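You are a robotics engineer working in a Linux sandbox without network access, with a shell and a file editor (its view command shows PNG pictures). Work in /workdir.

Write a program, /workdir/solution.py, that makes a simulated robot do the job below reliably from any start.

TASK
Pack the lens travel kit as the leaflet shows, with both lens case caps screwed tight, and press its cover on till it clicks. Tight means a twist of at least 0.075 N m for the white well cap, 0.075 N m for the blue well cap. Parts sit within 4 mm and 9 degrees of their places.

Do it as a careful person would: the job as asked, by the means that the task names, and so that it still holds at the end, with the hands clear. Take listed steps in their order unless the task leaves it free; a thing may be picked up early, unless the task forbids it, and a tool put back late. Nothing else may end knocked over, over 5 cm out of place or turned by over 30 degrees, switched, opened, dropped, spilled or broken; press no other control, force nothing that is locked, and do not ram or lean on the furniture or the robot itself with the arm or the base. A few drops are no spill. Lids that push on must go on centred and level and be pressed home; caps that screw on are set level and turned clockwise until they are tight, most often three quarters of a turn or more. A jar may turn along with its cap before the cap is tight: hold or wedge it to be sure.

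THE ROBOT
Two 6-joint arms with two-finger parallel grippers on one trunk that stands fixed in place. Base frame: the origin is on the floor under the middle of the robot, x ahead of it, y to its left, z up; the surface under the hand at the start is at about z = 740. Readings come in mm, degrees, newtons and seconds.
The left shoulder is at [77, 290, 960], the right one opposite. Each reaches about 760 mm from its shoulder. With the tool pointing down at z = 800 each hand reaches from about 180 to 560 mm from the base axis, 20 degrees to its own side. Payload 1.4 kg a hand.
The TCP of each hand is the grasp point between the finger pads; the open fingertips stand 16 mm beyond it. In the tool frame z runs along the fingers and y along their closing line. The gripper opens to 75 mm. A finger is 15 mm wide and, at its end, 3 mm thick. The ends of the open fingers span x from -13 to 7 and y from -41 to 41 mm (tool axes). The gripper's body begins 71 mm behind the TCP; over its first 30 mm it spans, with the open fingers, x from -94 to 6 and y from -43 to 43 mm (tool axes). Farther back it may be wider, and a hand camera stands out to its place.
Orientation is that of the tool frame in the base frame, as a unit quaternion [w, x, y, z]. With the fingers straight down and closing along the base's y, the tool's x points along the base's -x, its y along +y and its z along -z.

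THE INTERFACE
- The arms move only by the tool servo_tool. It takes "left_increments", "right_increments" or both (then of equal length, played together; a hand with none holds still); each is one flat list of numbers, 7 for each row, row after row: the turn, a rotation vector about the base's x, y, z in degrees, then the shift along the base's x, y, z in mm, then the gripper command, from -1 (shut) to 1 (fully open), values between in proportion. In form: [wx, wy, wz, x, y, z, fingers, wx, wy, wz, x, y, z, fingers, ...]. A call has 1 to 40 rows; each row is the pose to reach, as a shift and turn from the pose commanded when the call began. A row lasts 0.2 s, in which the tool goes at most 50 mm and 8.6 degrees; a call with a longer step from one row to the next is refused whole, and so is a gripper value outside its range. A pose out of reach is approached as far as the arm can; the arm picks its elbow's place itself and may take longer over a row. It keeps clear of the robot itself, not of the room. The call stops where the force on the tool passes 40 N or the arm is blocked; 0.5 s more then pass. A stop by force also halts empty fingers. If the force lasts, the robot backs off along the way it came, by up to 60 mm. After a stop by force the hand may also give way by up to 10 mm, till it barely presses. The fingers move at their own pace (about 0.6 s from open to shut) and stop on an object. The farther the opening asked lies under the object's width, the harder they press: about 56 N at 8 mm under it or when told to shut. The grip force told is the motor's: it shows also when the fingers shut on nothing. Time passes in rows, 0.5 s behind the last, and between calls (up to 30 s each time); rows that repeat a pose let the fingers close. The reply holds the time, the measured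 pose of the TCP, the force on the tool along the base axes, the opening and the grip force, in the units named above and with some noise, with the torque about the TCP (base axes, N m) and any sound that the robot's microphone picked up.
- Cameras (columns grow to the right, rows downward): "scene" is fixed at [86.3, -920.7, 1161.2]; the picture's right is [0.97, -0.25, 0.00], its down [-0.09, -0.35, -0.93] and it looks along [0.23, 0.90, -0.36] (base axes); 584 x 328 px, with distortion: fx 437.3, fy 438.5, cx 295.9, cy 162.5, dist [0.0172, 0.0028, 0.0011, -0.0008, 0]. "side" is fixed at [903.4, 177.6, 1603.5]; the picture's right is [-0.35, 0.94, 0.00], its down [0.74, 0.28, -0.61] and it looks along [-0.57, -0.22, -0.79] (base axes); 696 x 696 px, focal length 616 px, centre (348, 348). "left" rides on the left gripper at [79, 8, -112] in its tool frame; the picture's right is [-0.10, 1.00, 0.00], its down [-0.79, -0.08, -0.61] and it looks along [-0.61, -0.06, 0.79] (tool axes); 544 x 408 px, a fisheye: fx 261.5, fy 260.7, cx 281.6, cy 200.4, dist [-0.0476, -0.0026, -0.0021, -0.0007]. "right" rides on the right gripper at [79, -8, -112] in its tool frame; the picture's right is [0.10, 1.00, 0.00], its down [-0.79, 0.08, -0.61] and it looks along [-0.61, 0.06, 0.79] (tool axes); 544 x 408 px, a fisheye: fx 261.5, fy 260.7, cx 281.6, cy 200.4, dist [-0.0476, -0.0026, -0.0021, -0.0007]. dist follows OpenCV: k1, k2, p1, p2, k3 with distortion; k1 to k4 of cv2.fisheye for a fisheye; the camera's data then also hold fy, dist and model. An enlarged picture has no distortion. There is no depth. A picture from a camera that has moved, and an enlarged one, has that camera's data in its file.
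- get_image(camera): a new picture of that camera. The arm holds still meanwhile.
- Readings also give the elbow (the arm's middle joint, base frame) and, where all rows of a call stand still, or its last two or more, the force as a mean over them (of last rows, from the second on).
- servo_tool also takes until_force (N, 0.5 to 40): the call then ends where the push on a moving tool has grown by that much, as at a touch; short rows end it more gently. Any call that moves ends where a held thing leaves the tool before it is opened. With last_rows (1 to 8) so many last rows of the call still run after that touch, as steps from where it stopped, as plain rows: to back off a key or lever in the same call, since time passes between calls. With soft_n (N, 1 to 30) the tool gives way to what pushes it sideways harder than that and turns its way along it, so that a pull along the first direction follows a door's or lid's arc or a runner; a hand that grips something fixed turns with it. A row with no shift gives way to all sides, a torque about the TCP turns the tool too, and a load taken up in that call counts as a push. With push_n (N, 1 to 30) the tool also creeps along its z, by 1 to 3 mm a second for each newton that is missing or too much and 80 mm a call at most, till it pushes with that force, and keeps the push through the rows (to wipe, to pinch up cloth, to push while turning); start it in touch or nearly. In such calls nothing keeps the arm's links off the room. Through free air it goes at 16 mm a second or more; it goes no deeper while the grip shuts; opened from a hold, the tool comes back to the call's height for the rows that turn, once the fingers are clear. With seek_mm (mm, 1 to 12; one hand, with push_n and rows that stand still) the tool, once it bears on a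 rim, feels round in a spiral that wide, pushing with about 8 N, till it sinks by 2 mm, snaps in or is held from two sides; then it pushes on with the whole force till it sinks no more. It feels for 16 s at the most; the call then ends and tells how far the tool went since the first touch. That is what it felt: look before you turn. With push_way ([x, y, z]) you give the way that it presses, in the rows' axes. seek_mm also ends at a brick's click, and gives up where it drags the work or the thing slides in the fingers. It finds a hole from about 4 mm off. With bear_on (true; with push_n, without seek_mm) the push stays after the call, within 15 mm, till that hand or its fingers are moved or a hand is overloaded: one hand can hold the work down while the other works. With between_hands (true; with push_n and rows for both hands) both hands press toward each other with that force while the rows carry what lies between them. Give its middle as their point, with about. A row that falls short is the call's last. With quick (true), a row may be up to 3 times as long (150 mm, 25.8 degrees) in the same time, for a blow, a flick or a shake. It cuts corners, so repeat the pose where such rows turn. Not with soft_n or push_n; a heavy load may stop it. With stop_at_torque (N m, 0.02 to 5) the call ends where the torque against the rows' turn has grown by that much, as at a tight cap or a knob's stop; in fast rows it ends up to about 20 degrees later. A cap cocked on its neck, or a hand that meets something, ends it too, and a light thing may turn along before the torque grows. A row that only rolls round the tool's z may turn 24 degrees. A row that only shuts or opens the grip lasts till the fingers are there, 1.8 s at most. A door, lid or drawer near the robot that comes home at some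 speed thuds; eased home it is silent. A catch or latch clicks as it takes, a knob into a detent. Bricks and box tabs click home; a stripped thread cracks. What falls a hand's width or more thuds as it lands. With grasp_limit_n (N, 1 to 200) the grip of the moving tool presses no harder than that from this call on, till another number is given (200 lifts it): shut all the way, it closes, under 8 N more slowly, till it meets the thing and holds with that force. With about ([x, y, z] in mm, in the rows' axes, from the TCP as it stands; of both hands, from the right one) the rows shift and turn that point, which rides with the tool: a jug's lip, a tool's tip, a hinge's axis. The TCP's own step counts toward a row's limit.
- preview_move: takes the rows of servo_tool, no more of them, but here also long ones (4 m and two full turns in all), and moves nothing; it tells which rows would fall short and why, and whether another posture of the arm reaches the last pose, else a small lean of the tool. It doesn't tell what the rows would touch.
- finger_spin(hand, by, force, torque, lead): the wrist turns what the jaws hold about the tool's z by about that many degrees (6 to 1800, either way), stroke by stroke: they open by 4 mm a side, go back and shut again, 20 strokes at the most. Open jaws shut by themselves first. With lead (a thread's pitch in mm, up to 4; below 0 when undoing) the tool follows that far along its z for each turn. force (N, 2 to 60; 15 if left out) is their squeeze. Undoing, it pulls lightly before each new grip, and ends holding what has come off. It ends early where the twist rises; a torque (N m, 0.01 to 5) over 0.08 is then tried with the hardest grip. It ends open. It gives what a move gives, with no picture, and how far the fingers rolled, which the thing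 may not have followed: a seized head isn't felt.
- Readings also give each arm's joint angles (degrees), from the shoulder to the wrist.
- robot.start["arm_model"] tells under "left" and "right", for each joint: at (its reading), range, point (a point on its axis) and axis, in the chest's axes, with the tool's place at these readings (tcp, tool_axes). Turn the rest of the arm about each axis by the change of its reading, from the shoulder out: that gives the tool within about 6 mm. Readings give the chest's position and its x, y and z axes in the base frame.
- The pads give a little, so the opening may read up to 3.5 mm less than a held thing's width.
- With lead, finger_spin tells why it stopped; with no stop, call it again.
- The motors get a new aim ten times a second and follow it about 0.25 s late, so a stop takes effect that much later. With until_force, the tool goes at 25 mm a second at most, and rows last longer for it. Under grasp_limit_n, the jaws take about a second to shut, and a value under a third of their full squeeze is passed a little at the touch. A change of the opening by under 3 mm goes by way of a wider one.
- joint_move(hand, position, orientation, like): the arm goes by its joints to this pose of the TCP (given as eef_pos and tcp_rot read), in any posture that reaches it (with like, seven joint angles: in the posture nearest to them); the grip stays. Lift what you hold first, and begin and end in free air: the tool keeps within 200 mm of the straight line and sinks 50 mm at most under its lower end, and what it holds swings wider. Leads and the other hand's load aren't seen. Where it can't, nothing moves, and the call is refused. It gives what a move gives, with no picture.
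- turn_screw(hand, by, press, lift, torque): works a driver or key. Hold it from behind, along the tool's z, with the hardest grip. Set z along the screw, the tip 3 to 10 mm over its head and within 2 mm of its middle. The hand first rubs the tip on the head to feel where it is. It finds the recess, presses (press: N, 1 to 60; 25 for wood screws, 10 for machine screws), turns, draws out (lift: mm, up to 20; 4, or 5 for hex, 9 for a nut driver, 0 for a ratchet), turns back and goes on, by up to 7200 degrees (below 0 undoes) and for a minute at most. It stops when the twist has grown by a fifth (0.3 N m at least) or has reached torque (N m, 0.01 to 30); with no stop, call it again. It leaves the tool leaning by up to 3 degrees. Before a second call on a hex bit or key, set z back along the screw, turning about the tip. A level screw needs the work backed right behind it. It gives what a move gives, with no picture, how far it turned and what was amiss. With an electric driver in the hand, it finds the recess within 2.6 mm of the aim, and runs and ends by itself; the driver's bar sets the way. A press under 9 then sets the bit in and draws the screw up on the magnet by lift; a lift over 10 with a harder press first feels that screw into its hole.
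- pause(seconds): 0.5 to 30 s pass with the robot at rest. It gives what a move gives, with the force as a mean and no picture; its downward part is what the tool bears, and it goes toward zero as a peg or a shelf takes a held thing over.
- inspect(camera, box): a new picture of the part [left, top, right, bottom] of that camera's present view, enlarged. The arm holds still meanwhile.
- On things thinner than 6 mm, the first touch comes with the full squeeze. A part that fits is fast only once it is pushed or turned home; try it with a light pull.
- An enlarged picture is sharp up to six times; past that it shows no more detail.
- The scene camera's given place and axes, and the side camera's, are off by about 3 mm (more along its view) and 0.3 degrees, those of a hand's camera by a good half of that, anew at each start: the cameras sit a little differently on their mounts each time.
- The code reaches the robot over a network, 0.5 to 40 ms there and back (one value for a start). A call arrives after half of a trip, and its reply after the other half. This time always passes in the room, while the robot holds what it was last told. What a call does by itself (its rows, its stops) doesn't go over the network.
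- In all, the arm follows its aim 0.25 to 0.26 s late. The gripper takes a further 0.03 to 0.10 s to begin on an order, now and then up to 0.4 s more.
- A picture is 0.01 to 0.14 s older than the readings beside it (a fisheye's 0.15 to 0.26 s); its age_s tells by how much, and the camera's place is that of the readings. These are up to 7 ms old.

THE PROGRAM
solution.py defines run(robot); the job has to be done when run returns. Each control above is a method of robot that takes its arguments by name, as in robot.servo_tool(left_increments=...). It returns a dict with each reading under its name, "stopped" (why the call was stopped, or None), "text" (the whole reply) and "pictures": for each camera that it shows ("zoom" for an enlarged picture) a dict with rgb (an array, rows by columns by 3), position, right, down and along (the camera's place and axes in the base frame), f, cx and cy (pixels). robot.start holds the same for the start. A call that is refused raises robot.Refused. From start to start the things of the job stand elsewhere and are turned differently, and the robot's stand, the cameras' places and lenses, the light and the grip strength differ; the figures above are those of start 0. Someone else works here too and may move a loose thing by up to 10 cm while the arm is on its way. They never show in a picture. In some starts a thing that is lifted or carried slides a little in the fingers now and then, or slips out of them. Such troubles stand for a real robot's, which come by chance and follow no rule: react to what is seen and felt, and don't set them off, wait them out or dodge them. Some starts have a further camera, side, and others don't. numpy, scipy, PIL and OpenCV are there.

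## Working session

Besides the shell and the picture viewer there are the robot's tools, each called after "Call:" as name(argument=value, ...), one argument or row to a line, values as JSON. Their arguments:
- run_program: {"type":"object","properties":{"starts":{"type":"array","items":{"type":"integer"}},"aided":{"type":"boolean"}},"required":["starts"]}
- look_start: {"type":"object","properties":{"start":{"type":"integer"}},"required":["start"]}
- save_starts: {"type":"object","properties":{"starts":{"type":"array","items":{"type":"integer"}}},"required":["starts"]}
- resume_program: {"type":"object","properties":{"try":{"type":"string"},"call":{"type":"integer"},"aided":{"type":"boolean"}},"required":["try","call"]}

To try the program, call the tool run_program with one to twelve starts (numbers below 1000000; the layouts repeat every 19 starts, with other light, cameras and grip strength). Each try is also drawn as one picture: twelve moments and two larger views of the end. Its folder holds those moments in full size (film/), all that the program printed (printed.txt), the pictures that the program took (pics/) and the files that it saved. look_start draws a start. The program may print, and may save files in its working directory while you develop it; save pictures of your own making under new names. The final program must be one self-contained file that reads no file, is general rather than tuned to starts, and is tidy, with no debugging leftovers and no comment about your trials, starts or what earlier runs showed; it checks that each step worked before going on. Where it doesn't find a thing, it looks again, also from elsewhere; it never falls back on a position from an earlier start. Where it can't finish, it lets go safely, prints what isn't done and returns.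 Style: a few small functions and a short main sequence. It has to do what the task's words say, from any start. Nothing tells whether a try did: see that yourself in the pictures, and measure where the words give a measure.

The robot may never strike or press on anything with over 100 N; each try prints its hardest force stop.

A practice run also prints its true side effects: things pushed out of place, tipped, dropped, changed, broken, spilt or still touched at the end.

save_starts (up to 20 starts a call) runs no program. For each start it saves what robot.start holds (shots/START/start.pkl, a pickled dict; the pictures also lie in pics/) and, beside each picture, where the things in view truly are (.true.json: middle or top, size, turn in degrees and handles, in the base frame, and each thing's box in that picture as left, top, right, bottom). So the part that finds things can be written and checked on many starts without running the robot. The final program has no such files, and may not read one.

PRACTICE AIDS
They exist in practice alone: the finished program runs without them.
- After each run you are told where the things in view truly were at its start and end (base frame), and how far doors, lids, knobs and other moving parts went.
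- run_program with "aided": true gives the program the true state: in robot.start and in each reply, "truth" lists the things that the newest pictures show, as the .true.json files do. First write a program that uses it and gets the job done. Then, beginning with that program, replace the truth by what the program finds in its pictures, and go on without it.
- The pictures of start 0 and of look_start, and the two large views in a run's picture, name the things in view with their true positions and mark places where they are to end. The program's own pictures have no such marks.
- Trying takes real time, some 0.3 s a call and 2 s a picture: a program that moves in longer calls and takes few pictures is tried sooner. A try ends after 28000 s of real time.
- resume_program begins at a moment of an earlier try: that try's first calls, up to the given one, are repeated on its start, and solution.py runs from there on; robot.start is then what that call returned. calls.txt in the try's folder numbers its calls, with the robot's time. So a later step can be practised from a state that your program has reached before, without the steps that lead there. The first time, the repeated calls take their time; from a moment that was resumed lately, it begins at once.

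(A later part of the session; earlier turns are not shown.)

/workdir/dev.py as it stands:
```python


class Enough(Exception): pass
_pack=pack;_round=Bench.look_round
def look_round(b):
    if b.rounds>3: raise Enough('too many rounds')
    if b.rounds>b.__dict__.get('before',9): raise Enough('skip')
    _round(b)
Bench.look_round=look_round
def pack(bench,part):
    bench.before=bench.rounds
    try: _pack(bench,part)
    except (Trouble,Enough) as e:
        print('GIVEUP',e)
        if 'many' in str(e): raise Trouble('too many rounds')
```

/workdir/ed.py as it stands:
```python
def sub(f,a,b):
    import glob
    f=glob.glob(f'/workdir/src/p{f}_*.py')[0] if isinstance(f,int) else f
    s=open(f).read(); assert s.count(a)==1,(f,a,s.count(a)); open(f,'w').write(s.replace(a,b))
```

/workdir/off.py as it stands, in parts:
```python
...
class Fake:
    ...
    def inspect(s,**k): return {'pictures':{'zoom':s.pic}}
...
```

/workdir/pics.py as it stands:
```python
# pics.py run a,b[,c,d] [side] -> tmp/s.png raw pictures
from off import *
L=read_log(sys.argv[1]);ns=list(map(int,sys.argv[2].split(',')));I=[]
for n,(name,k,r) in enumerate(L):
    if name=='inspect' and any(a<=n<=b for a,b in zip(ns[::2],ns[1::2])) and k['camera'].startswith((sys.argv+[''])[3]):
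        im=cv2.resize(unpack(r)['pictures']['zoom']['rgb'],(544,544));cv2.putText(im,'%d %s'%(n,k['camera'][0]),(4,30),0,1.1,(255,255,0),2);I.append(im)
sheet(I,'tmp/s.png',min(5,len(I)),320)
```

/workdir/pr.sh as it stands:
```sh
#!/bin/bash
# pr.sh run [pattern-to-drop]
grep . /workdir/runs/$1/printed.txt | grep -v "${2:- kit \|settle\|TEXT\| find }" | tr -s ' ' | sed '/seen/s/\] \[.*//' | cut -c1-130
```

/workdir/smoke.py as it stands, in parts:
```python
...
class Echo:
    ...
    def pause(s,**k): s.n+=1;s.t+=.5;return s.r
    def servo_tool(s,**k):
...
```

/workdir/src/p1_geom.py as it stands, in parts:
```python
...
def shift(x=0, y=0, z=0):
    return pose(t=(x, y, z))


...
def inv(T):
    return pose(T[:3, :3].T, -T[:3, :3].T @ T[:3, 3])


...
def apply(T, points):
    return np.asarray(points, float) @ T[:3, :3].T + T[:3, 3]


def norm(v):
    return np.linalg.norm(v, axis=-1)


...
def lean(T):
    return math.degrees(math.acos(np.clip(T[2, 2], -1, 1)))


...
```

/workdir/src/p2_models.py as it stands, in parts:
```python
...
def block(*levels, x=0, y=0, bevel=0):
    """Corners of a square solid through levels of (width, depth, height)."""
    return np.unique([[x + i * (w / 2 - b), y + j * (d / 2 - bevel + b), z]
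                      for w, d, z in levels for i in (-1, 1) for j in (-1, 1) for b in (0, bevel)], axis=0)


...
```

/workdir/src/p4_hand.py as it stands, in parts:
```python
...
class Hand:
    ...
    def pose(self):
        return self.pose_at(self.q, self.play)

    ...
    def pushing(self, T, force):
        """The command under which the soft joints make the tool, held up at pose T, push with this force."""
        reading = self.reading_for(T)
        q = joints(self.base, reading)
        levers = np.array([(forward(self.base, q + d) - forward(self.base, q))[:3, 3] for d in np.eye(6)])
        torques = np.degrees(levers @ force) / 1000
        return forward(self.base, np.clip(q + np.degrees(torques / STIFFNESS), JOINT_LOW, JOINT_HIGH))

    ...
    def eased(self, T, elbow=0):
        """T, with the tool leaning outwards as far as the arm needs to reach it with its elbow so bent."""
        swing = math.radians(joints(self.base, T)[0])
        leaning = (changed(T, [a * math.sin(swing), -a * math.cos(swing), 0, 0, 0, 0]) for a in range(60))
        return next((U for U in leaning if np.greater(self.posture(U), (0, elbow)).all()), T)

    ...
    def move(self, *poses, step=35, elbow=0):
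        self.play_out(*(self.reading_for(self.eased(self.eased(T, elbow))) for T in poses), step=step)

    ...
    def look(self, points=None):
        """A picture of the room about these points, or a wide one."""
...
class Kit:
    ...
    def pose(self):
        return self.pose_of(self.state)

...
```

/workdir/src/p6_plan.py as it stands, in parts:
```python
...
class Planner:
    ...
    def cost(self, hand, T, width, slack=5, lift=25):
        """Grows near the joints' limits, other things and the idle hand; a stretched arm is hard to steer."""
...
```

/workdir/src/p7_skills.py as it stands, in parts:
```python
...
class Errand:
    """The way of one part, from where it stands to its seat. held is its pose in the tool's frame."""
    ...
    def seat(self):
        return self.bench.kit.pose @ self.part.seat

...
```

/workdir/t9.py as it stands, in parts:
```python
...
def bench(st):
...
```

View /workdir/tmp/s.png

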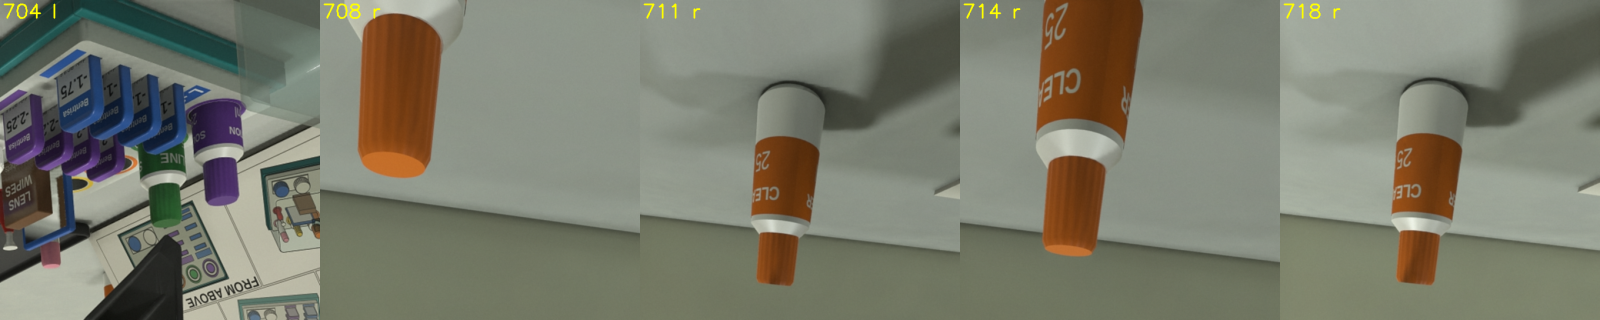

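```bash
cd /workdir && cat src/p2_models.py
```

```text
# ---------------------------------------------------------------- what the things look like

def lathe(*rings, x=0, y=0):
    """Corners of a round solid through rings of (radius, height)."""
    angles = np.linspace(0, 2 * np.pi, 48, endpoint=False)
    return np.array([[x + r * math.cos(a), y + r * math.sin(a), z] for r, z in rings for a in angles])


def block(*levels, x=0, y=0, bevel=0):
    """Corners of a square solid through levels of (width, depth, height)."""
    return np.unique([[x + i * (w / 2 - b), y + j * (d / 2 - bevel + b), z]
                      for w, d, z in levels for i in (-1, 1) for j in (-1, 1) for b in (0, bevel)], axis=0)


def sunk(solids, depth):
    """What shows of painted solids that stand in a hole."""
    return [(np.maximum(corners, [-np.inf, -np.inf, depth]), paint) for corners, paint in solids
            if corners[:, 2].max() > depth]


TABLE, TRAY, PLATE = 740, 744, 764
KIT_SIZE = np.array([216, 156, 24])
KIT_CORNERS = block((220, 160, -24), (220, 160, 0))
HUES = {'red': 0, 'orange': 22, 'brown': 25, 'yellow': 48, 'green': 130, 'teal': 180, 'blue': 218, 'violet': 265,
        'purple': 275, 'pink': 342}
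PAINTS = ['none', 'clear', 'dark', 'white', *HUES]
RINGS = [(-78, 48, 18.2), (-33, 48, 18.2), (12, 48, 18.2), (52, 48, 15.2), (86, 52, 11.1), (86, 16, 10.1)]
COLUMN = [(18, 38, 12), (4, 29, 8), (-16, 29, 8), (-36, 29, 8), (-56, 29, 8), (-66, 30, 6)]
FIELDS = [(x, *field) for x in (-78, -30) for field in COLUMN] + [(42, 16, 51, 6), (30, -10, 37, 13)]
KIT_PRINT = ([(lathe((r, 0), x=x, y=y), 'dark') for x, y, r in RINGS]
             + [(block((w, d, 0), x=x, y=y), 'dark') for x, y, w, d in FIELDS])
KIT_BASE = [(block((215.8, 155.9, -23), (215.8, 155.9, -10.8), bevel=1), 'teal'),
            (block((210, 150, -10), (210, 150, 0)), 'none'), (block((204, 144, 0), bevel=2.3), 'white'), *KIT_PRINT]
FINGER = [(16, -7, 2.5), (1, -22, 4.9), (-14, -37, 8.2), (-29, -53, 14.8), (-54, -97, 24)]


def finger_solids(gap, slack=0):
    """The room that the fingers sweep as they open from gap by slack, from cuts of (z, back edge, thickness)."""
    return [np.array([[x, side * (gap / 2 + y), z] for z, back, thick in cuts
                      for x in (back, 6) for y in (0, thick + slack / 2)])
            for cuts in zip(FINGER, FINGER[1:]) for side in (-1, 1)]


GRIPPER = [block((100, 86, -54), (100, 86, -101), x=-44), block((60, 60, -101), (60, 60, -240), x=-44),
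           block((30, 44, -106), (30, 44, -136), x=87), block((100, 24, -110), (100, 24, -128), x=35)]


def blister(paint):
    return [(block((16, 6, 0), (28, 6.5, 6), (28, 6.5, 42), (26, 6.5, 45), (21, 6, 46), bevel=0.3), paint)]


def bottle(paint, radius=14, label=16, shoulder=44, neck=9.7):
    return [(lathe((radius - 1.5, 0), (radius, 1.5), (radius, label)), 'clear'),
            (lathe((radius, label), (radius, shoulder - 2)), paint),
            (lathe((radius, shoulder - 2), (radius, shoulder), (neck, shoulder + 4)), 'clear'),
            (lathe((neck, shoulder + 4), (neck, shoulder + 24), (neck - 1.3, shoulder + 26)), paint)]


def cap(paint):
    return [(lathe((16.15, 0), (16.15, 10), (15.3, 11)), 'clear' if paint == 'white' else paint),
            (lathe((15.3, 11)), paint)]


CASE = [(block((78.2, 32.4, 7.3)), 'white'), (lathe((12.8, 7.3), (12.8, 17.8), x=-23), 'clear'),
        (lathe((12.8, 7.3), (12.8, 17.8), x=23), 'blue')]
MIRROR = [(block((44, 4, 0), (50, 5, 4), (50, 5, 63), (48, 4, 64), bevel=0.4), 'blue')]
WIPES = [(block((36, 12, 0), (36, 12, 57), bevel=0.4), 'brown')]
TUBE = [(lathe((6, 0), (7, 1.5), (7, 50)), 'clear'), (lathe((7, 50), (7, 65), (6, 66)), 'pink')]
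WAND = [(lathe((5, 0), (6, 1.5), (6, 38), (3.2, 46)), 'red'), (lathe((2.3, 46), (2.3, 51)), 'clear'),
        (lathe((2.3, 51), (5.1, 57)), 'clear')]
HANDLE = [(block((55, 15, 73), (55, 15, 86.4), (50.4, 10.4, 88.7), bevel=2.2), 'teal')]
TRAY_RIM = [(block((318, 238, 0), (318, 238, 10.5), bevel=5), 'dark')]
SHELL = [(block((212, 152, 0), (212, 152, 73)), 'clear')]


ROUND, FLAT, EDGE = range(0, 360, 15), (0, 180), (90, 270)
RISKY = 10  # Holds of this cost and over only serve to fetch a part nearer.

# A way to hold a part: the fingertips' height, its width there, the bearings of the tool's x, a cost,
# the place along the part, how far the fingertips reach past that place, and how far the closing jaws turn the part.
Hold = collections.namedtuple('Hold', 'tips width bearings risk x bite skew', defaults=(ROUND, 0, 0, 6, 0))


def bottle_holds(height, width):
    """The higher and shallower holds are for bottles that stand at the end of the arm's reach."""
    return [Hold(height - below, width, risk=risk, bite=bite)
            for below, bite, risk in ((19, 6, 0), (11, 3, 5), (9, 0, 12), (7.5, -2.5, 25))]


class Part:
    """A thing to pack: its looks, where it is held and where it goes. Its frame stands at its foot.

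    core is a point that shows its paint from all sides; seat is its place, from the middle of the kit's top;
    turns are those it may sit in; snug marks the axes along which it has no bevel to lead it into its seat.
    """

    def __init__(self, name, solids, paint, core, size, seat, holds, turns=(0,), snug=(0, 0), racked=False):
        self.name, self.solids, self.paint, self.core, self.size = name, solids, paint, np.array(core), np.array(size)
        self.seat, self.holds, self.turns, self.snug, self.racked = shift(*seat), holds, turns, np.array(snug), racked
        self.showing, self.pose, self.packed = sunk(solids, 12 * racked), None, False

    def hulls(self, T):
        return [apply(T, corners) for corners, _ in self.showing + SHELL * (self.solids is HANDLE)]


def leaflet_parts():
    """The parts in the leaflet's order."""
    parts = [Part('lens case', CASE, 'blue', (23, 0, 14), (79, 33, 18), (52, -48, -6),
                  [Hold(9, 26, x=-23), Hold(9, 26, x=23)], snug=(1, 1))]
    for paint, x in (('white', 29), ('blue', 75)):
        parts.append(Part(paint + ' cap', cap(paint), paint, (0, 0, 10), (32.5, 32.5, 11), (x, -48, 4),
                          [Hold(2.5, 32.5), Hold(7, 32.5, risk=8)], ROUND))
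    for (paint, x), y in itertools.product((('blue', -78), ('purple', -30)), (4, -16, -36, -56)):
        parts.append(Part(paint + ' blister', blister(paint), paint, (0, 0, 43), (28, 7, 46), (x, y, -17),
                          [Hold(29, 7, FLAT, abs(a), skew=a) for a in (0, -6, 6)] + [Hold(27, 28, EDGE, 1)],
                          snug=(0, 1), racked=True))
    parts += [Part('mirror', MIRROR, 'blue', (0, 0, 63), (50, 5, 64), (42, 16, -18),
                   [Hold(45, 5, FLAT), Hold(45, 50, EDGE, 1)], snug=(0, 1), racked=True),
              Part('wipes', WIPES, 'brown', (0, 0, 54), (36, 12, 57), (30, -10, -18),
                   [Hold(39, 12, FLAT), Hold(39, 36, EDGE, 1)]
                   + [Hold(39, 33, FLAT, 15, skew=a) for a in (-45, -25, 25, 45)], FLAT, snug=(1, 1)),
              Part('tweezers tube', TUBE, 'pink', (0, 0, 59), (14, 14, 66), (86, 52, -18),
                   [Hold(48, 14)], ROUND, racked=True),
              Part('wand', WAND, 'red', (0, 0, 28), (12, 12, 57), (86, 16, -18), [Hold(23, 12)], ROUND, racked=True)]
    for name, paint, x in (('solution', 'violet', -78), ('saline', 'green', -33), ('cleaner', 'orange', 12)):
        parts.append(Part(name + ' bottle', bottle(paint), paint, (0, 0, 61), (28, 28, 70), (x, 48, -18),
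                          bottle_holds(70, 19.5), ROUND))
    parts.append(Part('drops bottle', bottle('yellow', 11, 6, 34, 6.6), 'yellow', (0, 0, 52), (22, 22, 60),
                      (52, 48, -18), bottle_holds(60, 13.2), ROUND))
    parts.append(Part('cover', HANDLE, 'teal', (0, 0, 82), (212, 152, 73), (0, 0, -10),
                      [Hold(75.5, 15, FLAT), Hold(75.5, 55, EDGE, 1)], FLAT))
    return parts


def spare_parts():
    """The things that stay in their rack."""
    return [Part('green blister', blister('green'), 'green', (0, 0, 43), (28, 7, 46), (0, 0, 0), [], racked=True)
            for _ in range(2)]
```

```bash
cd /workdir
cp -r src bak/src_ctx6 && python3 - <<'E'
from ed import sub
sub(4,"""            middle, half = (flat.min(0) + flat.max(0)) / 2, np.clip(np.ptp(flat, axis=0).max() / 2, 0.18, 1.1)
""","""            middle = np.clip((flat.min(0) + flat.max(0)) / 2, -0.9, 0.9)
            half = np.clip(abs(flat - middle).max(), 0.18, 1.1)
""")
sub(6,"def cost(self, hand, T, width, slack=5, lift=25):","def cost(self, hand, T, width, slack=5, lift=25, bend=36):")
sub(6,"(28 - elbow) / 6","(bend - elbow) / 6")
sub(6,"self.cost(hand, T @ reach, width, 11) if taking","self.cost(hand, T @ reach, width, 11, bend=28) if taking")
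sub(7,"""    def sunk_below(self, T):""","""    def over_seat(self, height):
        \"\"\"The part's pose so high over its seat; it leans a little if the arm would else be stretched.\"\"\"
        tool = self.hand.eased(shift(z=height) @ self.seat @ inv(self.held), 36)
        return pose((tool @ self.held)[:3, :3], self.seat[:3, 3] + [0, 0, height])

    def sunk_below(self, T):""")
sub(7,"""        hand.move(shift(z=depth + 60) @ self.seat @ inv(self.held), elbow=32)
""","""        hand.move(self.over_seat(depth + 60) @ inv(self.held))
""")
sub(7,"hand.move(*(shift(z=depth + z) @ self.seat @ inv(self.held) for z in (25, 8)), step=12)","hand.move(*(self.over_seat(depth + z) @ inv(self.held) for z in (25, 8)), step=12)")
sub(7,"mouth = shift(z=depth) @ self.seat","mouth = self.over_seat(depth)")
sub(7,"hand.pushing(shift(z=-1) @ self.seat @ inv(self.held), [0, 0, -3])","hand.pushing(self.over_seat(-1) @ inv(self.held), [0, 0, -3])")
E
cat t9.py; cat smoke.py; cat build.sh
```

```text
from off import *
LAY={**pickle.load(open('tmp/layA.pkl','rb')),**pickle.load(open('tmp/layB.pkl','rb'))}
def bench(st):
    b=Bench(Fake(pickle.load(open(f'shots/{st}/start.pkl','rb'))));D=LAY[st]
    b.kit=Kit(b.hands,np.eye(4));b.kit.state=D['kit']
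    for h in b.hands: i=D['order'].index(h.side);h.errors=D['kit'][23*i:23*i+23]
    for p,T in zip(b.parts+b.spares,D['poses']): p.pose=T
    if b.parts[-1].pose is None: b.parts[-1].pose=shift(585,245,744)@turn(z=-90)
    import off;f=off.fit;off.fit=lambda v,s,g,*a:Fit(g,0,0,0)
    import io,contextlib
    with contextlib.redirect_stdout(io.StringIO()): b.find_tray([])
    off.fit=f;return b
def tell(g): return '%s w%d t%d z%d'%(g.hand.side[0],g.width,180-lean(g.tool)+.5,g.tool[2,3])
if __name__=='__main__':
  for st in map(int,sys.argv[1:]):
    b=bench(st);o=[];t0=time.time()
    for p in b.parts:
        if p.pose is None: o.append(p.name+' missing');continue
        al=[x for x in b.parts if x.name==p.name and not x.packed and x.pose is not None]
        if len(al)>1: share_out(b,al)
        for k in range(3):
            P=Planner(b,p);c,g,s=P.plan()
            e=(g.hand.posture(p.pose@g.tool)[1],g.hand.posture(b.kit.pose@P.best_seat(g,inv(g.tool))@g.tool)[1])
            if c>14 or lean(g.tool)<130 or s is not None or min(e)<38: o.append('%s c%.0f %s e%.0f/%.0f %s'%(p.name[:8],c,tell(g),*e,'' if s is None else 'HOP %s'%s[:2,3].round()))
            if s is None: break
            p.pose=s
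        p.seat=P.best_seat(g,inv(g.tool));p.pose=b.kit.pose@p.seat;p.packed=True
    print(st,*o,'t%.0f'%(time.time()-t0),sep='; ')
# smoke.py layouts : runs solution.py against a kinematic echo with stubbed vision
from t9 import *
import io,contextlib
time.sleep=lambda s:None
class Echo:
    Refused=Replay.Refused
    def __init__(s,st):
        s.start=s.r=pickle.load(open(f'shots/{st}/start.pkl','rb'));s.T={k:read_pose(s.r,k) for k in('left','right')};s.M={k:inv(s.T[k])@camera_pose(s.start['pictures'][k]) for k in s.T};s.n=0;s.t=0;s.turned=0;s.pics=0
    def inspect(s,camera,box):
        assert 0<=box[0]<box[2]<=544 and 0<=box[1]<box[3]<=408,box
        s.n+=1;s.pics+=1;C=s.T[camera]@s.M[camera]
        return dict(pictures=dict(zoom=dict(rgb=np.full((64,64,3),170,np.uint8),f=60,cx=32,cy=32,position=C[:3,3],right=C[:3,0],down=C[:3,1],along=C[:3,2])))
    def pause(s,**k): s.n+=1;s.t+=.5;return s.r
    def servo_tool(s,**k):
        s.r=dict(s.r,stopped=None,text='',heard='snap');s.n+=1
        for side in s.T:
            if side+'_increments' in k:
                R=np.reshape(k[side+'_increments'],(-1,7));P=[s.T[side]]+[changed(s.T[side],r[:6]) for r in R];s.t+=.5+.2*len(R)
                D=np.array([change(a,b) for a,b in zip(P,P[1:])]);assert norm(D[:,:3]).max()<8.6 and norm(D[:,3:]).max()<50 and 0<len(R)<=40 and abs(R[:,6]).max()<=1,(norm(D[:,:3]).max(),len(R))
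                base=np.array([60,300 if side=='left' else -300,960]);lw=min(leeway(joints(base,T)) for T in P)
                if lw<-1: print('LEEWAY',s.n,side,lw,min((joints(base,T) for T in P),key=leeway).round(),file=sys.stderr)
                if 'stop_at_torque' in k:
                    for i,d in enumerate(D):
                        s.turned-=d[2]
                        if s.turned>=275: P=P[:i+2];s.r['stopped']='torque';break
                s.T[side]=T=P[-1];x,y,z,w=Rotation.from_matrix(T[:3,:3]).as_quat();s.r[side+'_eef_pos']=T[:3,3].tolist();s.r[side+'_tcp_rot']=[w,x,y,z]
                s.r[side+'_finger_gap']=(R[-1,6]+1)*37.5 or s.width-1
        return s.r
for st in map(int,sys.argv[1:]):
    G={};exec(compile(open('solution.py').read().split('import pickle, traceback')[0],'solution.py','exec'),G);E=G['REC']=Echo(st);b0=bench(st)
    G['fit']=lambda v,s,g,*a,**k:G['Fit'](g,1,200,np.eye(6))
    G['match_kit']=lambda *a,**k:G['Find'](1,b0.kit.pose)
    G['search']=lambda v,p,*a:[G['Find'](1,o.pose) for o in b0.parts+b0.spares if o.name==p.name and o.pose is not None]
    ps=G['Hand'].pushing;G['Hand'].pushing=lambda h,T,f:ps(h,T,np.array(f)*(1 if f[2]<-9 else .3))
    G['paint_share']=lambda *a:1
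    pk=G['Errand'].pick
    def pick2(P,g,*a): E.width=g.width;E.turned=0;return pk(P,g,*a)
    G['Errand'].pick=pick2
    o=io.StringIO()
    try:
        with contextlib.redirect_stdout(o): G['run'](E)
    finally: open('tmp/smoke.txt','w').write(o.getvalue())
    print(st,"calls %d pics %d t %.0f cpu %.0f"%(E.n,E.pics,E.t,time.process_time()),*[l[:60].strip() for l in o.getvalue().split('\n') if l.startswith(('The','Stop','GIVE','     twist')) or 'HOP' in l],sep=' | ')
#!/bin/bash
# build.sh files... -> development build; build.sh -> final
cd /workdir
if [ -n "$1" ]; then cat src/p[0-9]_*.py "$@" > solution.py; else cat src/p[0-9]_*.py | grep -v '#D$' > solution.py; fi
python3 -m py_compile solution.py
```

```bash
cd /workdir && cat > e12.py <<'E'


def truth(r,name):
    return [(t['middle'] if 'middle' in t else t) for t in r.get('truth',[]) if name.split()[0] in t['name']]
_pk=pack;_close=Errand.close_on;_pick=Errand.pick
def close_on(s,w):
    h=s.hand;h.look(apply(h.pose,block((70,70,-10),(70,70,30))))
    r=REC.inspect(camera='scene',box=[380,60,584,260]);print('NOTE before',truth(r,s.part.name),'tip',apply(h.pose,[0,0,16]),'e',h.q[2],'tilt',180-lean(h.pose))
    try: _close(s,w)
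    finally:
        h.look(apply(h.pose,block((70,70,-10),(70,70,30))))
        r=REC.inspect(camera='scene',box=[380,60,584,260]);print('NOTE after',truth(r,s.part.name))
Errand.close_on=close_on
def pack(bench,part):
    if 'bottle' in part.name and norm(part.pose[:2,3]-bench.hands[0].base[:2])>720:
        print('NOTE kit',bench.kit.pose[:2,3],'errors',bench.hands[0].errors)
        _pk(bench,part)
E
head -c 600 shots/10/pics/000_scene.true.json; echo; grep -n "src/\|solution" off.py | head; ./build.sh dev.py e12.py rec.py; (OMP_NUM_THREADS=1 python3 t9.py 0 2 3 4 5 6 7 8 9 10 11 13 14 15 16 17 18 > tmp/t9.txt 2>&1 &)
```

```text
{"time_s": 0.0, "things": [{"name": "travel kit base", "centre": [540.0, 28.0, 752.0], "size": [216.0, 156.0, 24.0], "yaw": -97.0, "tilt": 0, "foot_top_z": [740.0, 764.0], "box": [213, 150, 310, 211]}, {"name": "blue lens blister", "centre": [459.0, 388.0, 769.0], "size": [28.0, 7.0, 46.0], "yaw": -91.0, "tilt": 0, "foot_top_z": [746.0, 792.0], "box": [212, 266, 225, 292]}, {"name": "purple lens blister", "centre": [458.0, 344.0, 769.0], "size": [28.0, 7.0, 46.0], "yaw": -91.0, "tilt": 0, "foot_top_z": [746.0, 792.0], "box": [225, 249, 237, 274]}, {"name": "purple lens blister", "centre": [458
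4:for _f in sorted(glob.glob('/workdir/src/p[0-9]_*.py')): exec(compile(open(_f).read(),_f,'exec'))
```

```bash
cd /workdir && cat > e12.py <<'E'


def truth(name):
    r=REC.get_image(camera='scene');T=r.get('truth',[]);T=T.get('things',T) if isinstance(T,dict) else T
    try: return [(t['centre'],t['tilt']) for t in T if name.split()[0] in t['name']]
    except Exception: return str(T)[:300]
_pk=pack;_close=Errand.close_on;_pick=Errand.pick
def close_on(s,w):
    h=s.hand;h.look(apply(h.pose,block((70,70,-10),(70,70,30))))
    print('NOTE before',truth(s.part.name),'tip',apply(h.pose,[0,0,16]),'e',h.q[2],'tilt',180-lean(h.pose))
    try: _close(s,w)
    finally:
        h.look(apply(h.pose,block((70,70,-10),(70,70,30))))
        print('NOTE after',truth(s.part.name))
Errand.close_on=close_on
def pack(bench,part):
    if 'bottle' in part.name and norm(part.pose[:2,3]-bench.hands[0].base[:2])>720:
        print('NOTE kit',bench.kit.pose[:2,3],'errors',bench.hands[0].errors)
        _pk(bench,part)
E
./build.sh dev.py e12.py rec.py; grep -n "truth" exp_common.py dv.py e9.py | head -5
```

```text
exp_common.py:13:    t=[t for t in robot.start['truth'] if 'base' in t['name']][0]
exp_common.py:29:    things=[(t['name'],G@shift(*t['centre'][:2],t['centre'][2]-t['size'][2]/2)@turn(z=t['yaw'])) for t in robot.start['truth']]
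dv.py:27:def truth(s):
```

Call:
run_program(
  starts=[10,17,29,36],
  aided=true,
)

```text
start 10: the program ran to its end; ended at 325 s after 177 calls; force stops 0; side effects: none; picture: runs/027_start10/film.png
truly, at the start (base frame, mm): travel kit base middle [540.0, 28.0, 752.0], turned -97.0 degrees; blue lens blister middle [459.0, 388.0, 769.0], turned -91.0 degrees; purple lens blister middle [458.0, 344.0, 769.0], turned -91.0 degrees; purple lens blister middle [458.0, 300.0, 769.0], turned -91.0 degrees; blue lens blister middle [457.0, 212.0, 769.0], turned -91.0 degrees; purple lens blister middle [407.0, 389.0, 769.0], turned -91.0 degrees; blue lens blister middle [406.0, 345.0, 769.0], turned -91.0 degrees; blue lens blister middle [405.0, 257.0, 769.0], turned -91.0 degrees; purple lens blister middle [405.0, 213.0, 769.0], turned -91.0 degrees; sealed solution bottle middle [388.0, -327.0, 779.0], turned -70.0 degrees; sealed saline bottle middle [400.0, -461.0, 775.0], turned 124.0 degrees; sealed cleaner bottle middle [810.0, -287.0, 775.0], turned 73.0 degrees; sealed drops bottle middle [470.0, -353.0, 774.0], turned 83.0 degrees; tweezers tube middle [565.0, -283.0, 779.0], turned -90.0 degrees; lens wand middle [565.0, -348.0, 774.0], turned -90.0 degrees; pocket mirror middle [565.0, -203.0, 778.0], turned -90.0 degrees
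truly, at the end (base frame, mm): travel kit base middle [540.0, 28.0, 752.0], turned -97.0 degrees; blue lens blister middle [459.0, 388.0, 769.0], turned -91.0 degrees; purple lens blister middle [458.0, 344.0, 769.0], turned -91.0 degrees; purple lens blister middle [458.0, 300.0, 769.0], turned -91.0 degrees; blue lens blister middle [457.0, 212.0, 769.0], turned -91.0 degrees; purple lens blister middle [407.0, 389.0, 769.0], turned -91.0 degrees; blue lens blister middle [406.0, 345.0, 769.0], turned -91.0 degrees; blue lens blister middle [405.0, 257.0, 769.0], turned -91.0 degrees; purple lens blister middle [405.0, 213.0, 769.0], turned -91.0 degrees; sealed solution bottle middle [393.0, -327.0, 779.0], turned -70.0 degrees; sealed saline bottle middle [400.0, -461.0, 775.0], turned 124.0 degrees; sealed cleaner bottle middle [815.0, -291.0, 775.0], turned 128.0 degrees; sealed drops bottle middle [475.0, -353.0, 774.0], turned 83.0 degrees; tweezers tube middle [570.0, -283.0, 779.0], turned -90.0 degrees; lens wand middle [570.0, -348.0, 774.0], turned -90.0 degrees; pocket mirror middle [572.0, -203.0, 778.0], turned -90.0 degrees




















































































































































































































































































































































































































































































































































































































































































































































































































































































































































































































































































































































































































































































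



















































































































































































































































































































































































































































































































































































































































































































































































































































































































































































































































































































































































































































































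calls 177 real 556 cpu 118

start 17: the program ran to its end; ended at 308 s after 188 calls; force stops 0; side effects: none; picture: runs/027_start17/film.png
truly, at the start (base frame, mm): travel kit base middle [550.0, 24.0, 752.0], turned -99.0 degrees; blue lens blister middle [444.0, 369.0, 769.0], turned -88.0 degrees; purple lens blister middle [445.0, 325.0, 769.0], turned -88.0 degrees; purple lens blister middle [447.0, 281.0, 769.0], turned -88.0 degrees; blue lens blister middle [449.0, 194.0, 769.0], turned -88.0 degrees; purple lens blister middle [392.0, 368.0, 769.0], turned -88.0 degrees; blue lens blister middle [393.0, 324.0, 769.0], turned -88.0 degrees; blue lens blister middle [396.0, 236.0, 769.0], turned -88.0 degrees; purple lens blister middle [397.0, 192.0, 769.0], turned -88.0 degrees; sealed solution bottle middle [417.0, -353.0, 779.0], turned 167.0 degrees; sealed saline bottle middle [821.0, -241.0, 775.0], turned 106.0 degrees; sealed cleaner bottle middle [509.0, -242.0, 779.0], turned 118.0 degrees; sealed drops bottle middle [425.0, -227.0, 774.0], turned -21.0 degrees; tweezers tube middle [562.0, -269.0, 779.0], turned -90.0 degrees; lens wand middle [562.0, -334.0, 774.0], turned -90.0 degrees; pocket mirror middle [561.0, -189.0, 778.0], turned -90.0 degrees
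truly, at the end (base frame, mm): travel kit base middle [550.0, 24.0, 752.0], turned -99.0 degrees; blue lens blister middle [444.0, 369.0, 769.0], turned -88.0 degrees; purple lens blister middle [445.0, 325.0, 769.0], turned -88.0 degrees; purple lens blister middle [447.0, 281.0, 769.0], turned -88.0 degrees; blue lens blister middle [449.0, 194.0, 769.0], turned -88.0 degrees; purple lens blister middle [392.0, 368.0, 769.0], turned -88.0 degrees; blue lens blister middle [393.0, 324.0, 769.0], turned -88.0 degrees; blue lens blister middle [396.0, 236.0, 769.0], turned -88.0 degrees; purple lens blister middle [397.0, 192.0, 769.0], turned -88.0 degrees; sealed solution bottle middle [417.0, -353.0, 779.0], turned 167.0 degrees; sealed saline bottle middle [603.0, 50.0, 781.0], turned -172.0 degrees; sealed cleaner bottle middle [509.0, -242.0, 779.0], turned 118.0 degrees; sealed drops bottle middle [425.0, -227.0, 774.0], turned -21.0 degrees; tweezers tube middle [562.0, -269.0, 779.0], turned -90.0 degrees; lens wand middle [562.0, -334.0, 774.0], turned -90.0 degrees; pocket mirror middle [561.0, -189.0, 778.0], turned -90.0 degrees




















































































































































































































































































































































































































































































































































































































































































































































































































































































































































































































































































































































































































































































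




















































































































































































































































































































































































































































































































































































































































































































































































































































































































































































































































































































































































































































































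calls 188 real 532 cpu 94

start 29: the program ran to its end; ended at 309 s after 170 calls; force stops 0; side effects: none; picture: runs/027_start29/film.png
truly, at the start (base frame, mm): travel kit base middle [540.0, 28.0, 752.0], turned -97.0 degrees; blue lens blister middle [459.0, 388.0, 769.0], turned -91.0 degrees; purple lens blister middle [458.0, 344.0, 769.0], turned -91.0 degrees; purple lens blister middle [458.0, 300.0, 769.0], turned -91.0 degrees; blue lens blister middle [457.0, 212.0, 769.0], turned -91.0 degrees; purple lens blister middle [407.0, 389.0, 769.0], turned -91.0 degrees; blue lens blister middle [406.0, 345.0, 769.0], turned -91.0 degrees; blue lens blister middle [405.0, 257.0, 769.0], turned -91.0 degrees; purple lens blister middle [405.0, 213.0, 769.0], turned -91.0 degrees; sealed solution bottle middle [388.0, -327.0, 779.0], turned -70.0 degrees; sealed saline bottle middle [400.0, -460.0, 775.0], turned 124.0 degrees; sealed cleaner bottle middle [810.0, -287.0, 775.0], turned 73.0 degrees; sealed drops bottle middle [470.0, -353.0, 774.0], turned 83.0 degrees; tweezers tube middle [565.0, -283.0, 779.0], turned -90.0 degrees; lens wand middle [565.0, -348.0, 774.0], turned -90.0 degrees; pocket mirror middle [565.0, -203.0, 778.0], turned -90.0 degrees
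truly, at the end (base frame, mm): travel kit base middle [540.0, 28.0, 752.0], turned -97.0 degrees; blue lens blister middle [459.0, 388.0, 769.0], turned -91.0 degrees; purple lens blister middle [458.0, 344.0, 769.0], turned -91.0 degrees; purple lens blister middle [458.0, 300.0, 769.0], turned -91.0 degrees; blue lens blister middle [457.0, 212.0, 769.0], turned -91.0 degrees; purple lens blister middle [407.0, 389.0, 769.0], turned -91.0 degrees; blue lens blister middle [406.0, 345.0, 769.0], turned -91.0 degrees; blue lens blister middle [405.0, 257.0, 769.0], turned -91.0 degrees; purple lens blister middle [405.0, 213.0, 769.0], turned -91.0 degrees; sealed solution bottle middle [388.0, -327.0, 779.0], turned -70.0 degrees; sealed saline bottle middle [400.0, -460.0, 775.0], turned 124.0 degrees; sealed cleaner bottle middle [817.0, -292.0, 775.0], turned 164.0 degrees; sealed drops bottle middle [470.0, -353.0, 774.0], turned 83.0 degrees; tweezers tube middle [565.0, -283.0, 779.0], turned -90.0 degrees; lens wand middle [565.0, -348.0, 774.0], turned -90.0 degrees; pocket mirror middle [565.0, -203.0, 778.0], turned -90.0 degrees




















































































































































































































































































































































































































































































































































































































































































































































































































































































































































































































































































































































































































































































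



















































































































































































































































































































































































































































































































































































































































































































































































































































































































































































































































































































































































































































































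calls 170 real 520 cpu 112

start 36: the program ran to its end; ended at 385 s after 230 calls; force stops 0; side effects: none; picture: runs/027_start36/film.png
truly, at the start (base frame, mm): travel kit base middle [550.0, 24.0, 752.0], turned -99.0 degrees; blue lens blister middle [444.0, 369.0, 769.0], turned -88.0 degrees; purple lens blister middle [445.0, 325.0, 769.0], turned -88.0 degrees; purple lens blister middle [447.0, 281.0, 769.0], turned -88.0 degrees; blue lens blister middle [449.0, 194.0, 769.0], turned -88.0 degrees; purple lens blister middle [392.0, 368.0, 769.0], turned -88.0 degrees; blue lens blister middle [393.0, 324.0, 769.0], turned -88.0 degrees; blue lens blister middle [396.0, 236.0, 769.0], turned -88.0 degrees; purple lens blister middle [397.0, 192.0, 769.0], turned -88.0 degrees; sealed solution bottle middle [417.0, -353.0, 779.0], turned 167.0 degrees; sealed saline bottle middle [821.0, -241.0, 775.0], turned 106.0 degrees; sealed cleaner bottle middle [509.0, -242.0, 779.0], turned 118.0 degrees; sealed drops bottle middle [425.0, -227.0, 774.0], turned -21.0 degrees; tweezers tube middle [562.0, -269.0, 779.0], turned -90.0 degrees; lens wand middle [562.0, -334.0, 774.0], turned -90.0 degrees; pocket mirror middle [561.0, -189.0, 778.0], turned -90.0 degrees
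truly, at the end (base frame, mm): travel kit base middle [550.0, 24.0, 752.0], turned -99.0 degrees; blue lens blister middle [444.0, 369.0, 769.0], turned -88.0 degrees; purple lens blister middle [445.0, 325.0, 769.0], turned -88.0 degrees; purple lens blister middle [447.0, 281.0, 769.0], turned -88.0 degrees; blue lens blister middle [449.0, 194.0, 769.0], turned -88.0 degrees; purple lens blister middle [392.0, 368.0, 769.0], turned -88.0 degrees; blue lens blister middle [393.0, 324.0, 769.0], turned -88.0 degrees; blue lens blister middle [396.0, 236.0, 769.0], turned -88.0 degrees; purple lens blister middle [397.0, 192.0, 769.0], turned -88.0 degrees; sealed solution bottle middle [417.0, -353.0, 779.0], turned 167.0 degrees; sealed saline bottle middle [603.0, 50.0, 781.0], turned -172.0 degrees; sealed cleaner bottle middle [509.0, -242.0, 779.0], turned 118.0 degrees; sealed drops bottle middle [425.0, -227.0, 774.0], turned -21.0 degrees; tweezers tube middle [562.0, -269.0, 779.0], turned -90.0 degrees; lens wand middle [562.0, -334.0, 774.0], turned -90.0 degrees; pocket mirror middle [561.0, -189.0, 778.0], turned -90.0 degrees




















































































































































































































































































































































































































































































































































































































































































































































































































































































































































































































































































































































































































































































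



















































































































































































































































































































































































































































































































































































































































































































































































































































































































































































































































































































































































































































































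calls 230 real 600 cpu 113
```

```bash
cd /workdir; for s in 10 29 17 36; do echo S$s; ./pr.sh 027_start$s ' kit [lr]\|rest\| find \|^ *[-0-9]' | head -42; done; cat tmp/t9.txt
```

```text
S10
NOTE kit [544.96 32.14] errors [ 0.31 0.14 -1.2 -2.21 1.03 2. 0.02 -0.48 0.18 -10.9 1.39 -1.34 0. -0.03 0.76 0.87 0.35 0.96 0.12 0
== cleaner bottle 78 right cost 78.5 width 19 tilt 73 z 71 [ 816.44 -282.33 740. ] HOP
 pre 0.97 0.98 [-0.17 0.04 0. 0.9 -2.62 0.04] z 740.0
 pre 0.97 0.84 [ 0. -0.02 0. -0.05 0.05 0.26] z 740.3
== cleaner bottle 87 right cost 82.6 width 19 tilt 75 z 71 [ 817.29 -284.9 740.3 ] HOP
 pre 0.96 0.98 [ 0.01 0.15 -0. 0.65 0.91 -0.22] z 740.1
 pre 0.96 0.97 [ 0.21 -0.07 -0. 0.81 0.43 -0.12] z 740.0
 settle [-2.39 0.73 -5.54] e 21
 settle [0.08 0.94 0.82] e 25
NOTE before [([810.0, -287.0, 775.0], 0)] tip [ 818.43 -284.11 805.65] e 25.45603094048008 tilt 75.2151259804809
 gap 0.0 40.5
NOTE after [([812.0, -288.0, 775.0], 2)]
The cleaner bottle: the fingers missed it.
TROUBLE 106
== cleaner bottle 146 right cost 103.6 width 19 tilt 75 z 72 [ 820.47 -282.66 739.34] HOP
 pre 0.97 0.98 [-0.23 0.03 0. -1.92 -2.16 0.92] z 740.3
 pre 0.96 0.98 [-0.19 -0.03 0. 1.31 -0.4 -0.54] z 739.7
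== cleaner bottle 154 right cost 100.0 width 19 tilt 75 z 72 [ 819.85 -285.22 739.71] HOP
 pre 0.97 0.98 [ 0.03 0.07 -0. -1.57 -0.4 0.78] z 740.5
 pre 0.97 0.98 [ 0.26 0.02 -0. 1.79 0.69 -0.82] z 739.7
 settle [ 0.19 -0.79 2.9 ] e 25
 settle [ 0.32 -0.76 3.13] e 23
 settle [-0.98 -0.55 -3.02] e 23
 settle [ 0.22 -0.13 -3.05] e 28
 settle [-0.04 0.2 -2.23] e 27
NOTE before [([811.0, -288.0, 775.0], 0)] tip [ 817.65 -284.32 809.91] e 26.644109108684997 tilt 74.82438225799345
 gap 0.0 40.2
NOTE after [([815.0, -291.0, 775.0], 0)]
The cleaner bottle: the fingers missed it.
TROUBLE 173
GIVEUP skip
The kit is packed and its cover has clicked on.
calls 177 real 556 cpu 118 
S29
NOTE kit [545.54 31.63] errors [ 0.29 0.24 -1.39 -2.25 1.07 2. -0.01 -0.38 0.17 -10.87 0.85 -0.96 -0.14 -0.01 0.76 1.28 0.32 -1.16
== cleaner bottle 78 right cost 115.2 width 19 tilt 75 z 72 [ 819.4 -283.74 738.6 ] HOP
 pre 0.97 1.00 [-0.12 0.01 0. -2.66 -2.69 0.39] z 739.0
 pre 0.97 0.97 [ 0.23 -0.02 -0. 0.26 0.55 -0.08] z 738.9
== cleaner bottle 84 right cost 104.4 width 19 tilt 75 z 72 [ 817. -285.88 738.91] HOP
 pre 0.98 0.98 [-0.26 0.14 0. -0.32 0.1 0.58] z 739.5
 pre 0.98 0.98 [-0.17 0.03 0. 1.22 -0.17 -0.59] z 738.9
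 settle [-0.85 1.43 0.01] e 25
NOTE before [([810.0, -287.0, 775.0], 0)] tip [ 815.94 -286.52 806.69] e 26.299504219359104 tilt 75.09362522814531
 gap 0.0 40.0
NOTE after [([811.0, -288.0, 775.0], 1)]
The cleaner bottle: the fingers missed it.
TROUBLE 101
== cleaner bottle 141 right cost 109.4 width 19 tilt 75 z 72 [ 819.9 -283.13 739.77] HOP
 pre 0.96 0.99 [-0.12 0.01 0. -2.85 -3.69 -0.87] z 738.9
 pre 0.97 0.97 [-0.07 -0.09 0. 0.12 -0.06 0.07] z 739.0
== cleaner bottle 149 right cost 105.5 width 19 tilt 75 z 72 [ 817.17 -286.88 738.97] HOP
 pre 0.99 0.98 [-0.1 0.14 -0. 0.19 -0.14 0.54] z 739.5
 pre 0.98 0.98 [-0.11 0.07 -0. 1.62 -0.23 -0.77] z 738.7
 settle [-2. 0.38 -5.39] e 22
 settle [0.48 0. 1.94] e 26
NOTE before [([811.0, -288.0, 775.0], 0)] tip [ 816.1 -286.84 805.27] e 26.19594163613801 tilt 75.2359218145596
 gap 0.0 39.9
NOTE after [([817.0, -292.0, 775.0], 0)]
The cleaner bottle: the fingers missed it.
TROUBLE 166
GIVEUP skip
The kit is packed and its cover has clicked on.
calls 170 real 520 cpu 112 
S17
NOTE kit [553.48 24.08] errors [-0.09 0.18 -0.17 1.8 0.16 -3.14 -0.01 -0.44 -0.05 8.4 2.69 -0.17 0.09 -0.07 -1.19 0.72 -0.59 0.29 
== saline bottle 79 right cost 49.5 width 19 tilt 71 z 70 [ 823.54 -243.98 740.4 ] HOP
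 pre 0.93 0.91 [-0.09 -0.01 0. -0.38 -0.71 -1.11] z 739.3
 pre 0.82 0.87 [-0.07 -0.07 0. 0.1 -0.06 0.03] z 739.3
== saline bottle 86 right cost 49.0 width 19 tilt 71 z 70 [ 823.26 -244.74 739.32] HOP
 pre 0.89 0.90 [-0.1 0.06 -0. -0.51 0.14 1.14] z 740.5
 pre 0.83 0.89 [ 0.06 -0.07 0. 1.79 0.21 -0.99] z 739.5
 settle [-0.4 1.67 -4.68] e 27
 settle [-0.42 0.6 0.03] e 26
NOTE before [([821.0, -241.0, 775.0], 0)] tip [ 827.46 -245.04 804.26] e 26.543211506383614 tilt 71.6020270306501
 gap 17.2 52.6
NOTE after [([821.0, -242.0, 775.0], 1)]
== saline bottle 148 right cost 4.2 width 19 tilt 45 z 67 [ 639.44 -322.09 743.5 ] 
 pre 0.98 0.90 [-0.18 -0.17 0. -2.82 -1.63 1.59] z 745.1
 pre 0.97 0.90 [-0.05 -0.04 0. 1.16 -0.12 -1.51] z 743.6
 settle [-0.36 -0.63 -1.15] e 90
NOTE before [([635.0, -321.0, 779.0], 0)] tip [ 641.67 -322.72 799.47] e 90.3250724320492 tilt 45.43068267229893
 gap 17.6 51.9
NOTE after [([635.0, -321.0, 779.0], 0)]
 seen 0.80 [295
 seen 0.83 [294, 177
 peck [0 0] [0. 0.] [-0.63 -0.35 0.15 -0.31 -1.66 -1.19]
 home [-0.25 -0.32 0.28 -0.28 0.4 -0.93]
 seen 0.81 [282, 181
The kit is packed and its cover has clicked on.
calls 188 real 532 cpu 94 
S36
NOTE kit [553.71 23.58] errors [-0.1 0.17 0.14 1.7 0.08 -3.18 -0.12 -0.64 -0.05 9.03 2.83 -0.13 0.18 -0.04 -1.23 1.17 -0.55 -0.41 
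== saline bottle 119 right cost 41.5 width 19 tilt 71 z 70 [ 820.54 -243.31 742.21] HOP
 pre 0.66 0.78 [ 0.01 0.05 -0. 3.46 -1. -2.23] z 740.0
 pre 0.69 0.65 [-0.28 0.03 0. -0.27 -0.34 0.25] z 740.2
== saline bottle 127 right cost 56.6 width 19 tilt 71 z 72 [ 823.73 -244.66 740.24] HOP
 pre 0.71 0.77 [-0.07 0.1 -0. -0.27 -0.32 0.66] z 740.9
 pre 0.70 0.71 [ 0.01 0.04 -0. 1.65 0.3 -1.19] z 739.7
 settle [-1.63 -0.32 -3.33] e 26
 settle [-0.72 0.17 -3.75] e 28
 settle [1.29 0.27 2.6 ] e 30
 settle [-0.65 0.16 -1.75] e 28
NOTE before [([821.0, -241.0, 775.0], 0)] tip [ 825.66 -244.53 808.76] e 28.58252142187258 tilt 71.22711919108315
 gap 17.3 52.0
NOTE after [([821.0, -241.0, 775.0], 0)]
== saline bottle 190 right cost 4.2 width 19 tilt 45 z 67 [ 634.89 -323.8 745.25] 
 pre 0.97 0.87 [-0.02 -0.17 0. -1.11 -0.93 0.47] z 745.7
 pre 0.90 0.85 [-0.03 -0.02 0. 0.81 0.01 -1.09] z 744.6
 settle [-0.74 0.02 -0.62] e 91
NOTE before [([632.0, -322.0, 779.0], 0)] tip [ 639.21 -324.91 800.79] e 90.68671374191265 tilt 45.358931600003785
 gap 17.5 52.0
NOTE after [([632.0, -322.0, 779.0], 0)]
 seen 0.84 [297
 seen 0.83 [297, 179
 peck [0 0] [0. 0.] [-0.73 -0.11 0.13 -1.29 -1.93 -1.66]
 home [-0.1 -0.17 0.09 -0.93 -0.14 -1.69]
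 seen 0.79 [282, 174
The kit is packed and its cover has clicked on.
calls 230 real 600 cpu 113 
```

```bash
cd /workdir; sed -n 92,104p runs/027_start29/calls.txt | cut -c1-100; python3 pics.py 027_start29 92,101; cat res.py; cat tmp/t9.txt
```

```text
92 165.9 s inspect
93 168.6 s servo_tool
94 169.7 s pause
95 169.7 s inspect
96 169.8 s get_image
97 170.9 s servo_tool
98 172.1 s servo_tool
99 173.1 s pause
100 173.1 s inspect
101 173.2 s get_image
102 174.3 s servo_tool
103 176.3 s servo_tool
104 181.1 s servo_tool
# res.py run call files... : builds a solution.py that continues from that call with the bench's state
from rp import *
import base64,subprocess,zlib
run,N=sys.argv[1],int(sys.argv[2]);LOC={}
class Stop(Done):
    def __init__(s):
        f=sys._getframe();fr=[]
        while f: fr.append(f);f=f.f_back
        for f in fr[::-1]:
            if f.f_code.co_filename=='sol': LOC.update(f.f_locals)
import off;off.Done=Stop
G,F=replay(run,N)
b=[v for v in LOC.values() if type(v).__name__=='Bench'][0]
pl=lambda v:np.array(v).tolist() if isinstance(v,np.ndarray) else v
def attrs(o,skip): return {k:v for k,v in vars(o).items() if k not in skip}
for h in b.hands: h.lens={k:v for k,v in h.lens.items() if k!='rgb'}
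S=dict(hands=[attrs(h,('robot','reply')) for h in b.hands],kit=attrs(b.kit,('hands',)),parts=[{k:v for k,v in vars(p).items() if k in('pose','packed','showing','seat','lying')} for p in b.parts+b.spares],
  bench=attrs(b,('hands','kit','parts','spares','views','finds','robot')),held=LOC.get('held'))
open('tmp/state.py','w').write('''

def restore(robot):
    import pickle,base64,zlib
    S=pickle.loads(zlib.decompress(base64.b64decode(%r)));robot.start['pictures']={h['side']:h['lens'] for h in S['hands']};b=Bench(robot);b.kit=Kit(b.hands,np.eye(4));vars(b.kit).update(S['kit']);vars(b).update(S['bench'])
    for o,d in zip(b.hands+b.parts+b.spares,S['hands']+S['parts']): vars(o).update(d)
    return b,S['held']
'''%base64.b64encode(zlib.compress(pickle.dumps(S))))
subprocess.run(['./build.sh','tmp/state.py',*sys.argv[3:],'rec.py'])

class Echo:
    Refused=Replay.Refused
    def __init__(s,L,n):
        s.start=s.r=unpack([l for l in L[:n+1] if 'time' in l[2]][-1][2]);s.T={k:read_pose(s.r,k) for k in('left','right')};s.pic=unpack([l for l in L[:n+1] if l[0]=='inspect'][-1][2])
    def inspect(s,**k): return s.pic
    def pause(s,**k): return s.r
    def servo_tool(s,**k):
        s.r=dict(s.r)
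        for side in s.T:
            if side+'_increments' in k:
                R=np.reshape(k[side+'_increments'],(-1,7));P=[s.T[side]]+[changed(s.T[side],r[:6]) for r in R]
                assert max(norm(change(a,b)[:3]) for a,b in zip(P,P[1:]))<8.6 and len(R)<=40
                s.T[side]=T=P[-1];x,y,z,w=Rotation.from_matrix(T[:3,:3]).as_quat();s.r[side+'_eef_pos']=T[:3,3].tolist();s.r[side+'_tcp_rot']=[w,x,y,z]
        return s.r
G={};exec(compile(open('solution.py').read().split('import pickle, traceback')[0],'new','exec'),G);E=Echo(read_log(run),N);E.n=0;G['REC']=E
try:
    with contextlib.redirect_stdout(io.StringIO()) as o: G['run'](E)
except G['Trouble'] as e: print('smoke trouble',e)
print('smoke ok',o.getvalue()[:200])
```

View /workdir/tmp/s.png

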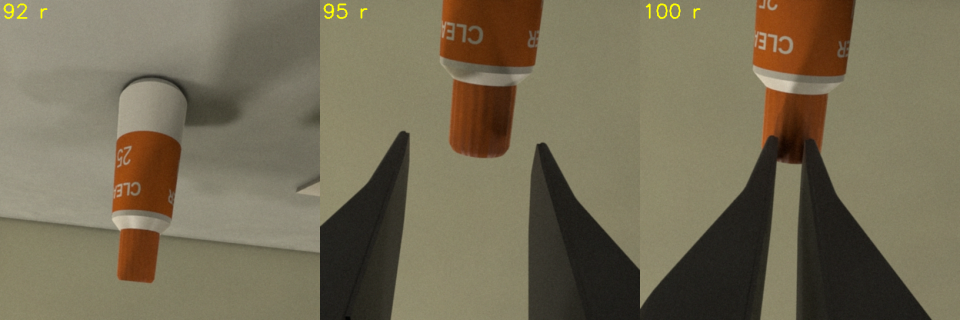

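```bash
cd /workdir && grep -n get_image runs/027_start10/calls.txt | head -3; cat > solution.py <<'E'
import numpy as np
def run(robot):
    def tell(tag,r):
        robot.inspect(camera='right',box=[220,220,340,240])
        T=robot.get_image(camera='scene')['truth']
        print(tag,r['right_eef_pos'],r['right_finger_gap'],r['right_grasp_force'],r['right_joint angles'][3],r['stopped'],[(t['centre'],t['tilt']) for t in T if 'cleaner' in t['name']])
    tell('shut',robot.servo_tool(right_increments=[0,0,0,0,0,0,-1]*6,grasp_limit_n=5))
    tell('lift',robot.servo_tool(right_increments=np.ravel([[0,0,0,-1*k,0,4*k,-1] for k in range(1,7)]).tolist()))
    tell('back',robot.servo_tool(right_increments=np.ravel([[0,0,0,-k*k,0,2*k,-1] for k in range(1,11)]).tolist()))
    tell('wait',robot.pause(seconds=8))
    print('.'*10)
E
cat tmp/t9.txt
```

```text
101:101 177.6 s get_image
106:106 181.2 s get_image
168:168 311.3 s get_image
```

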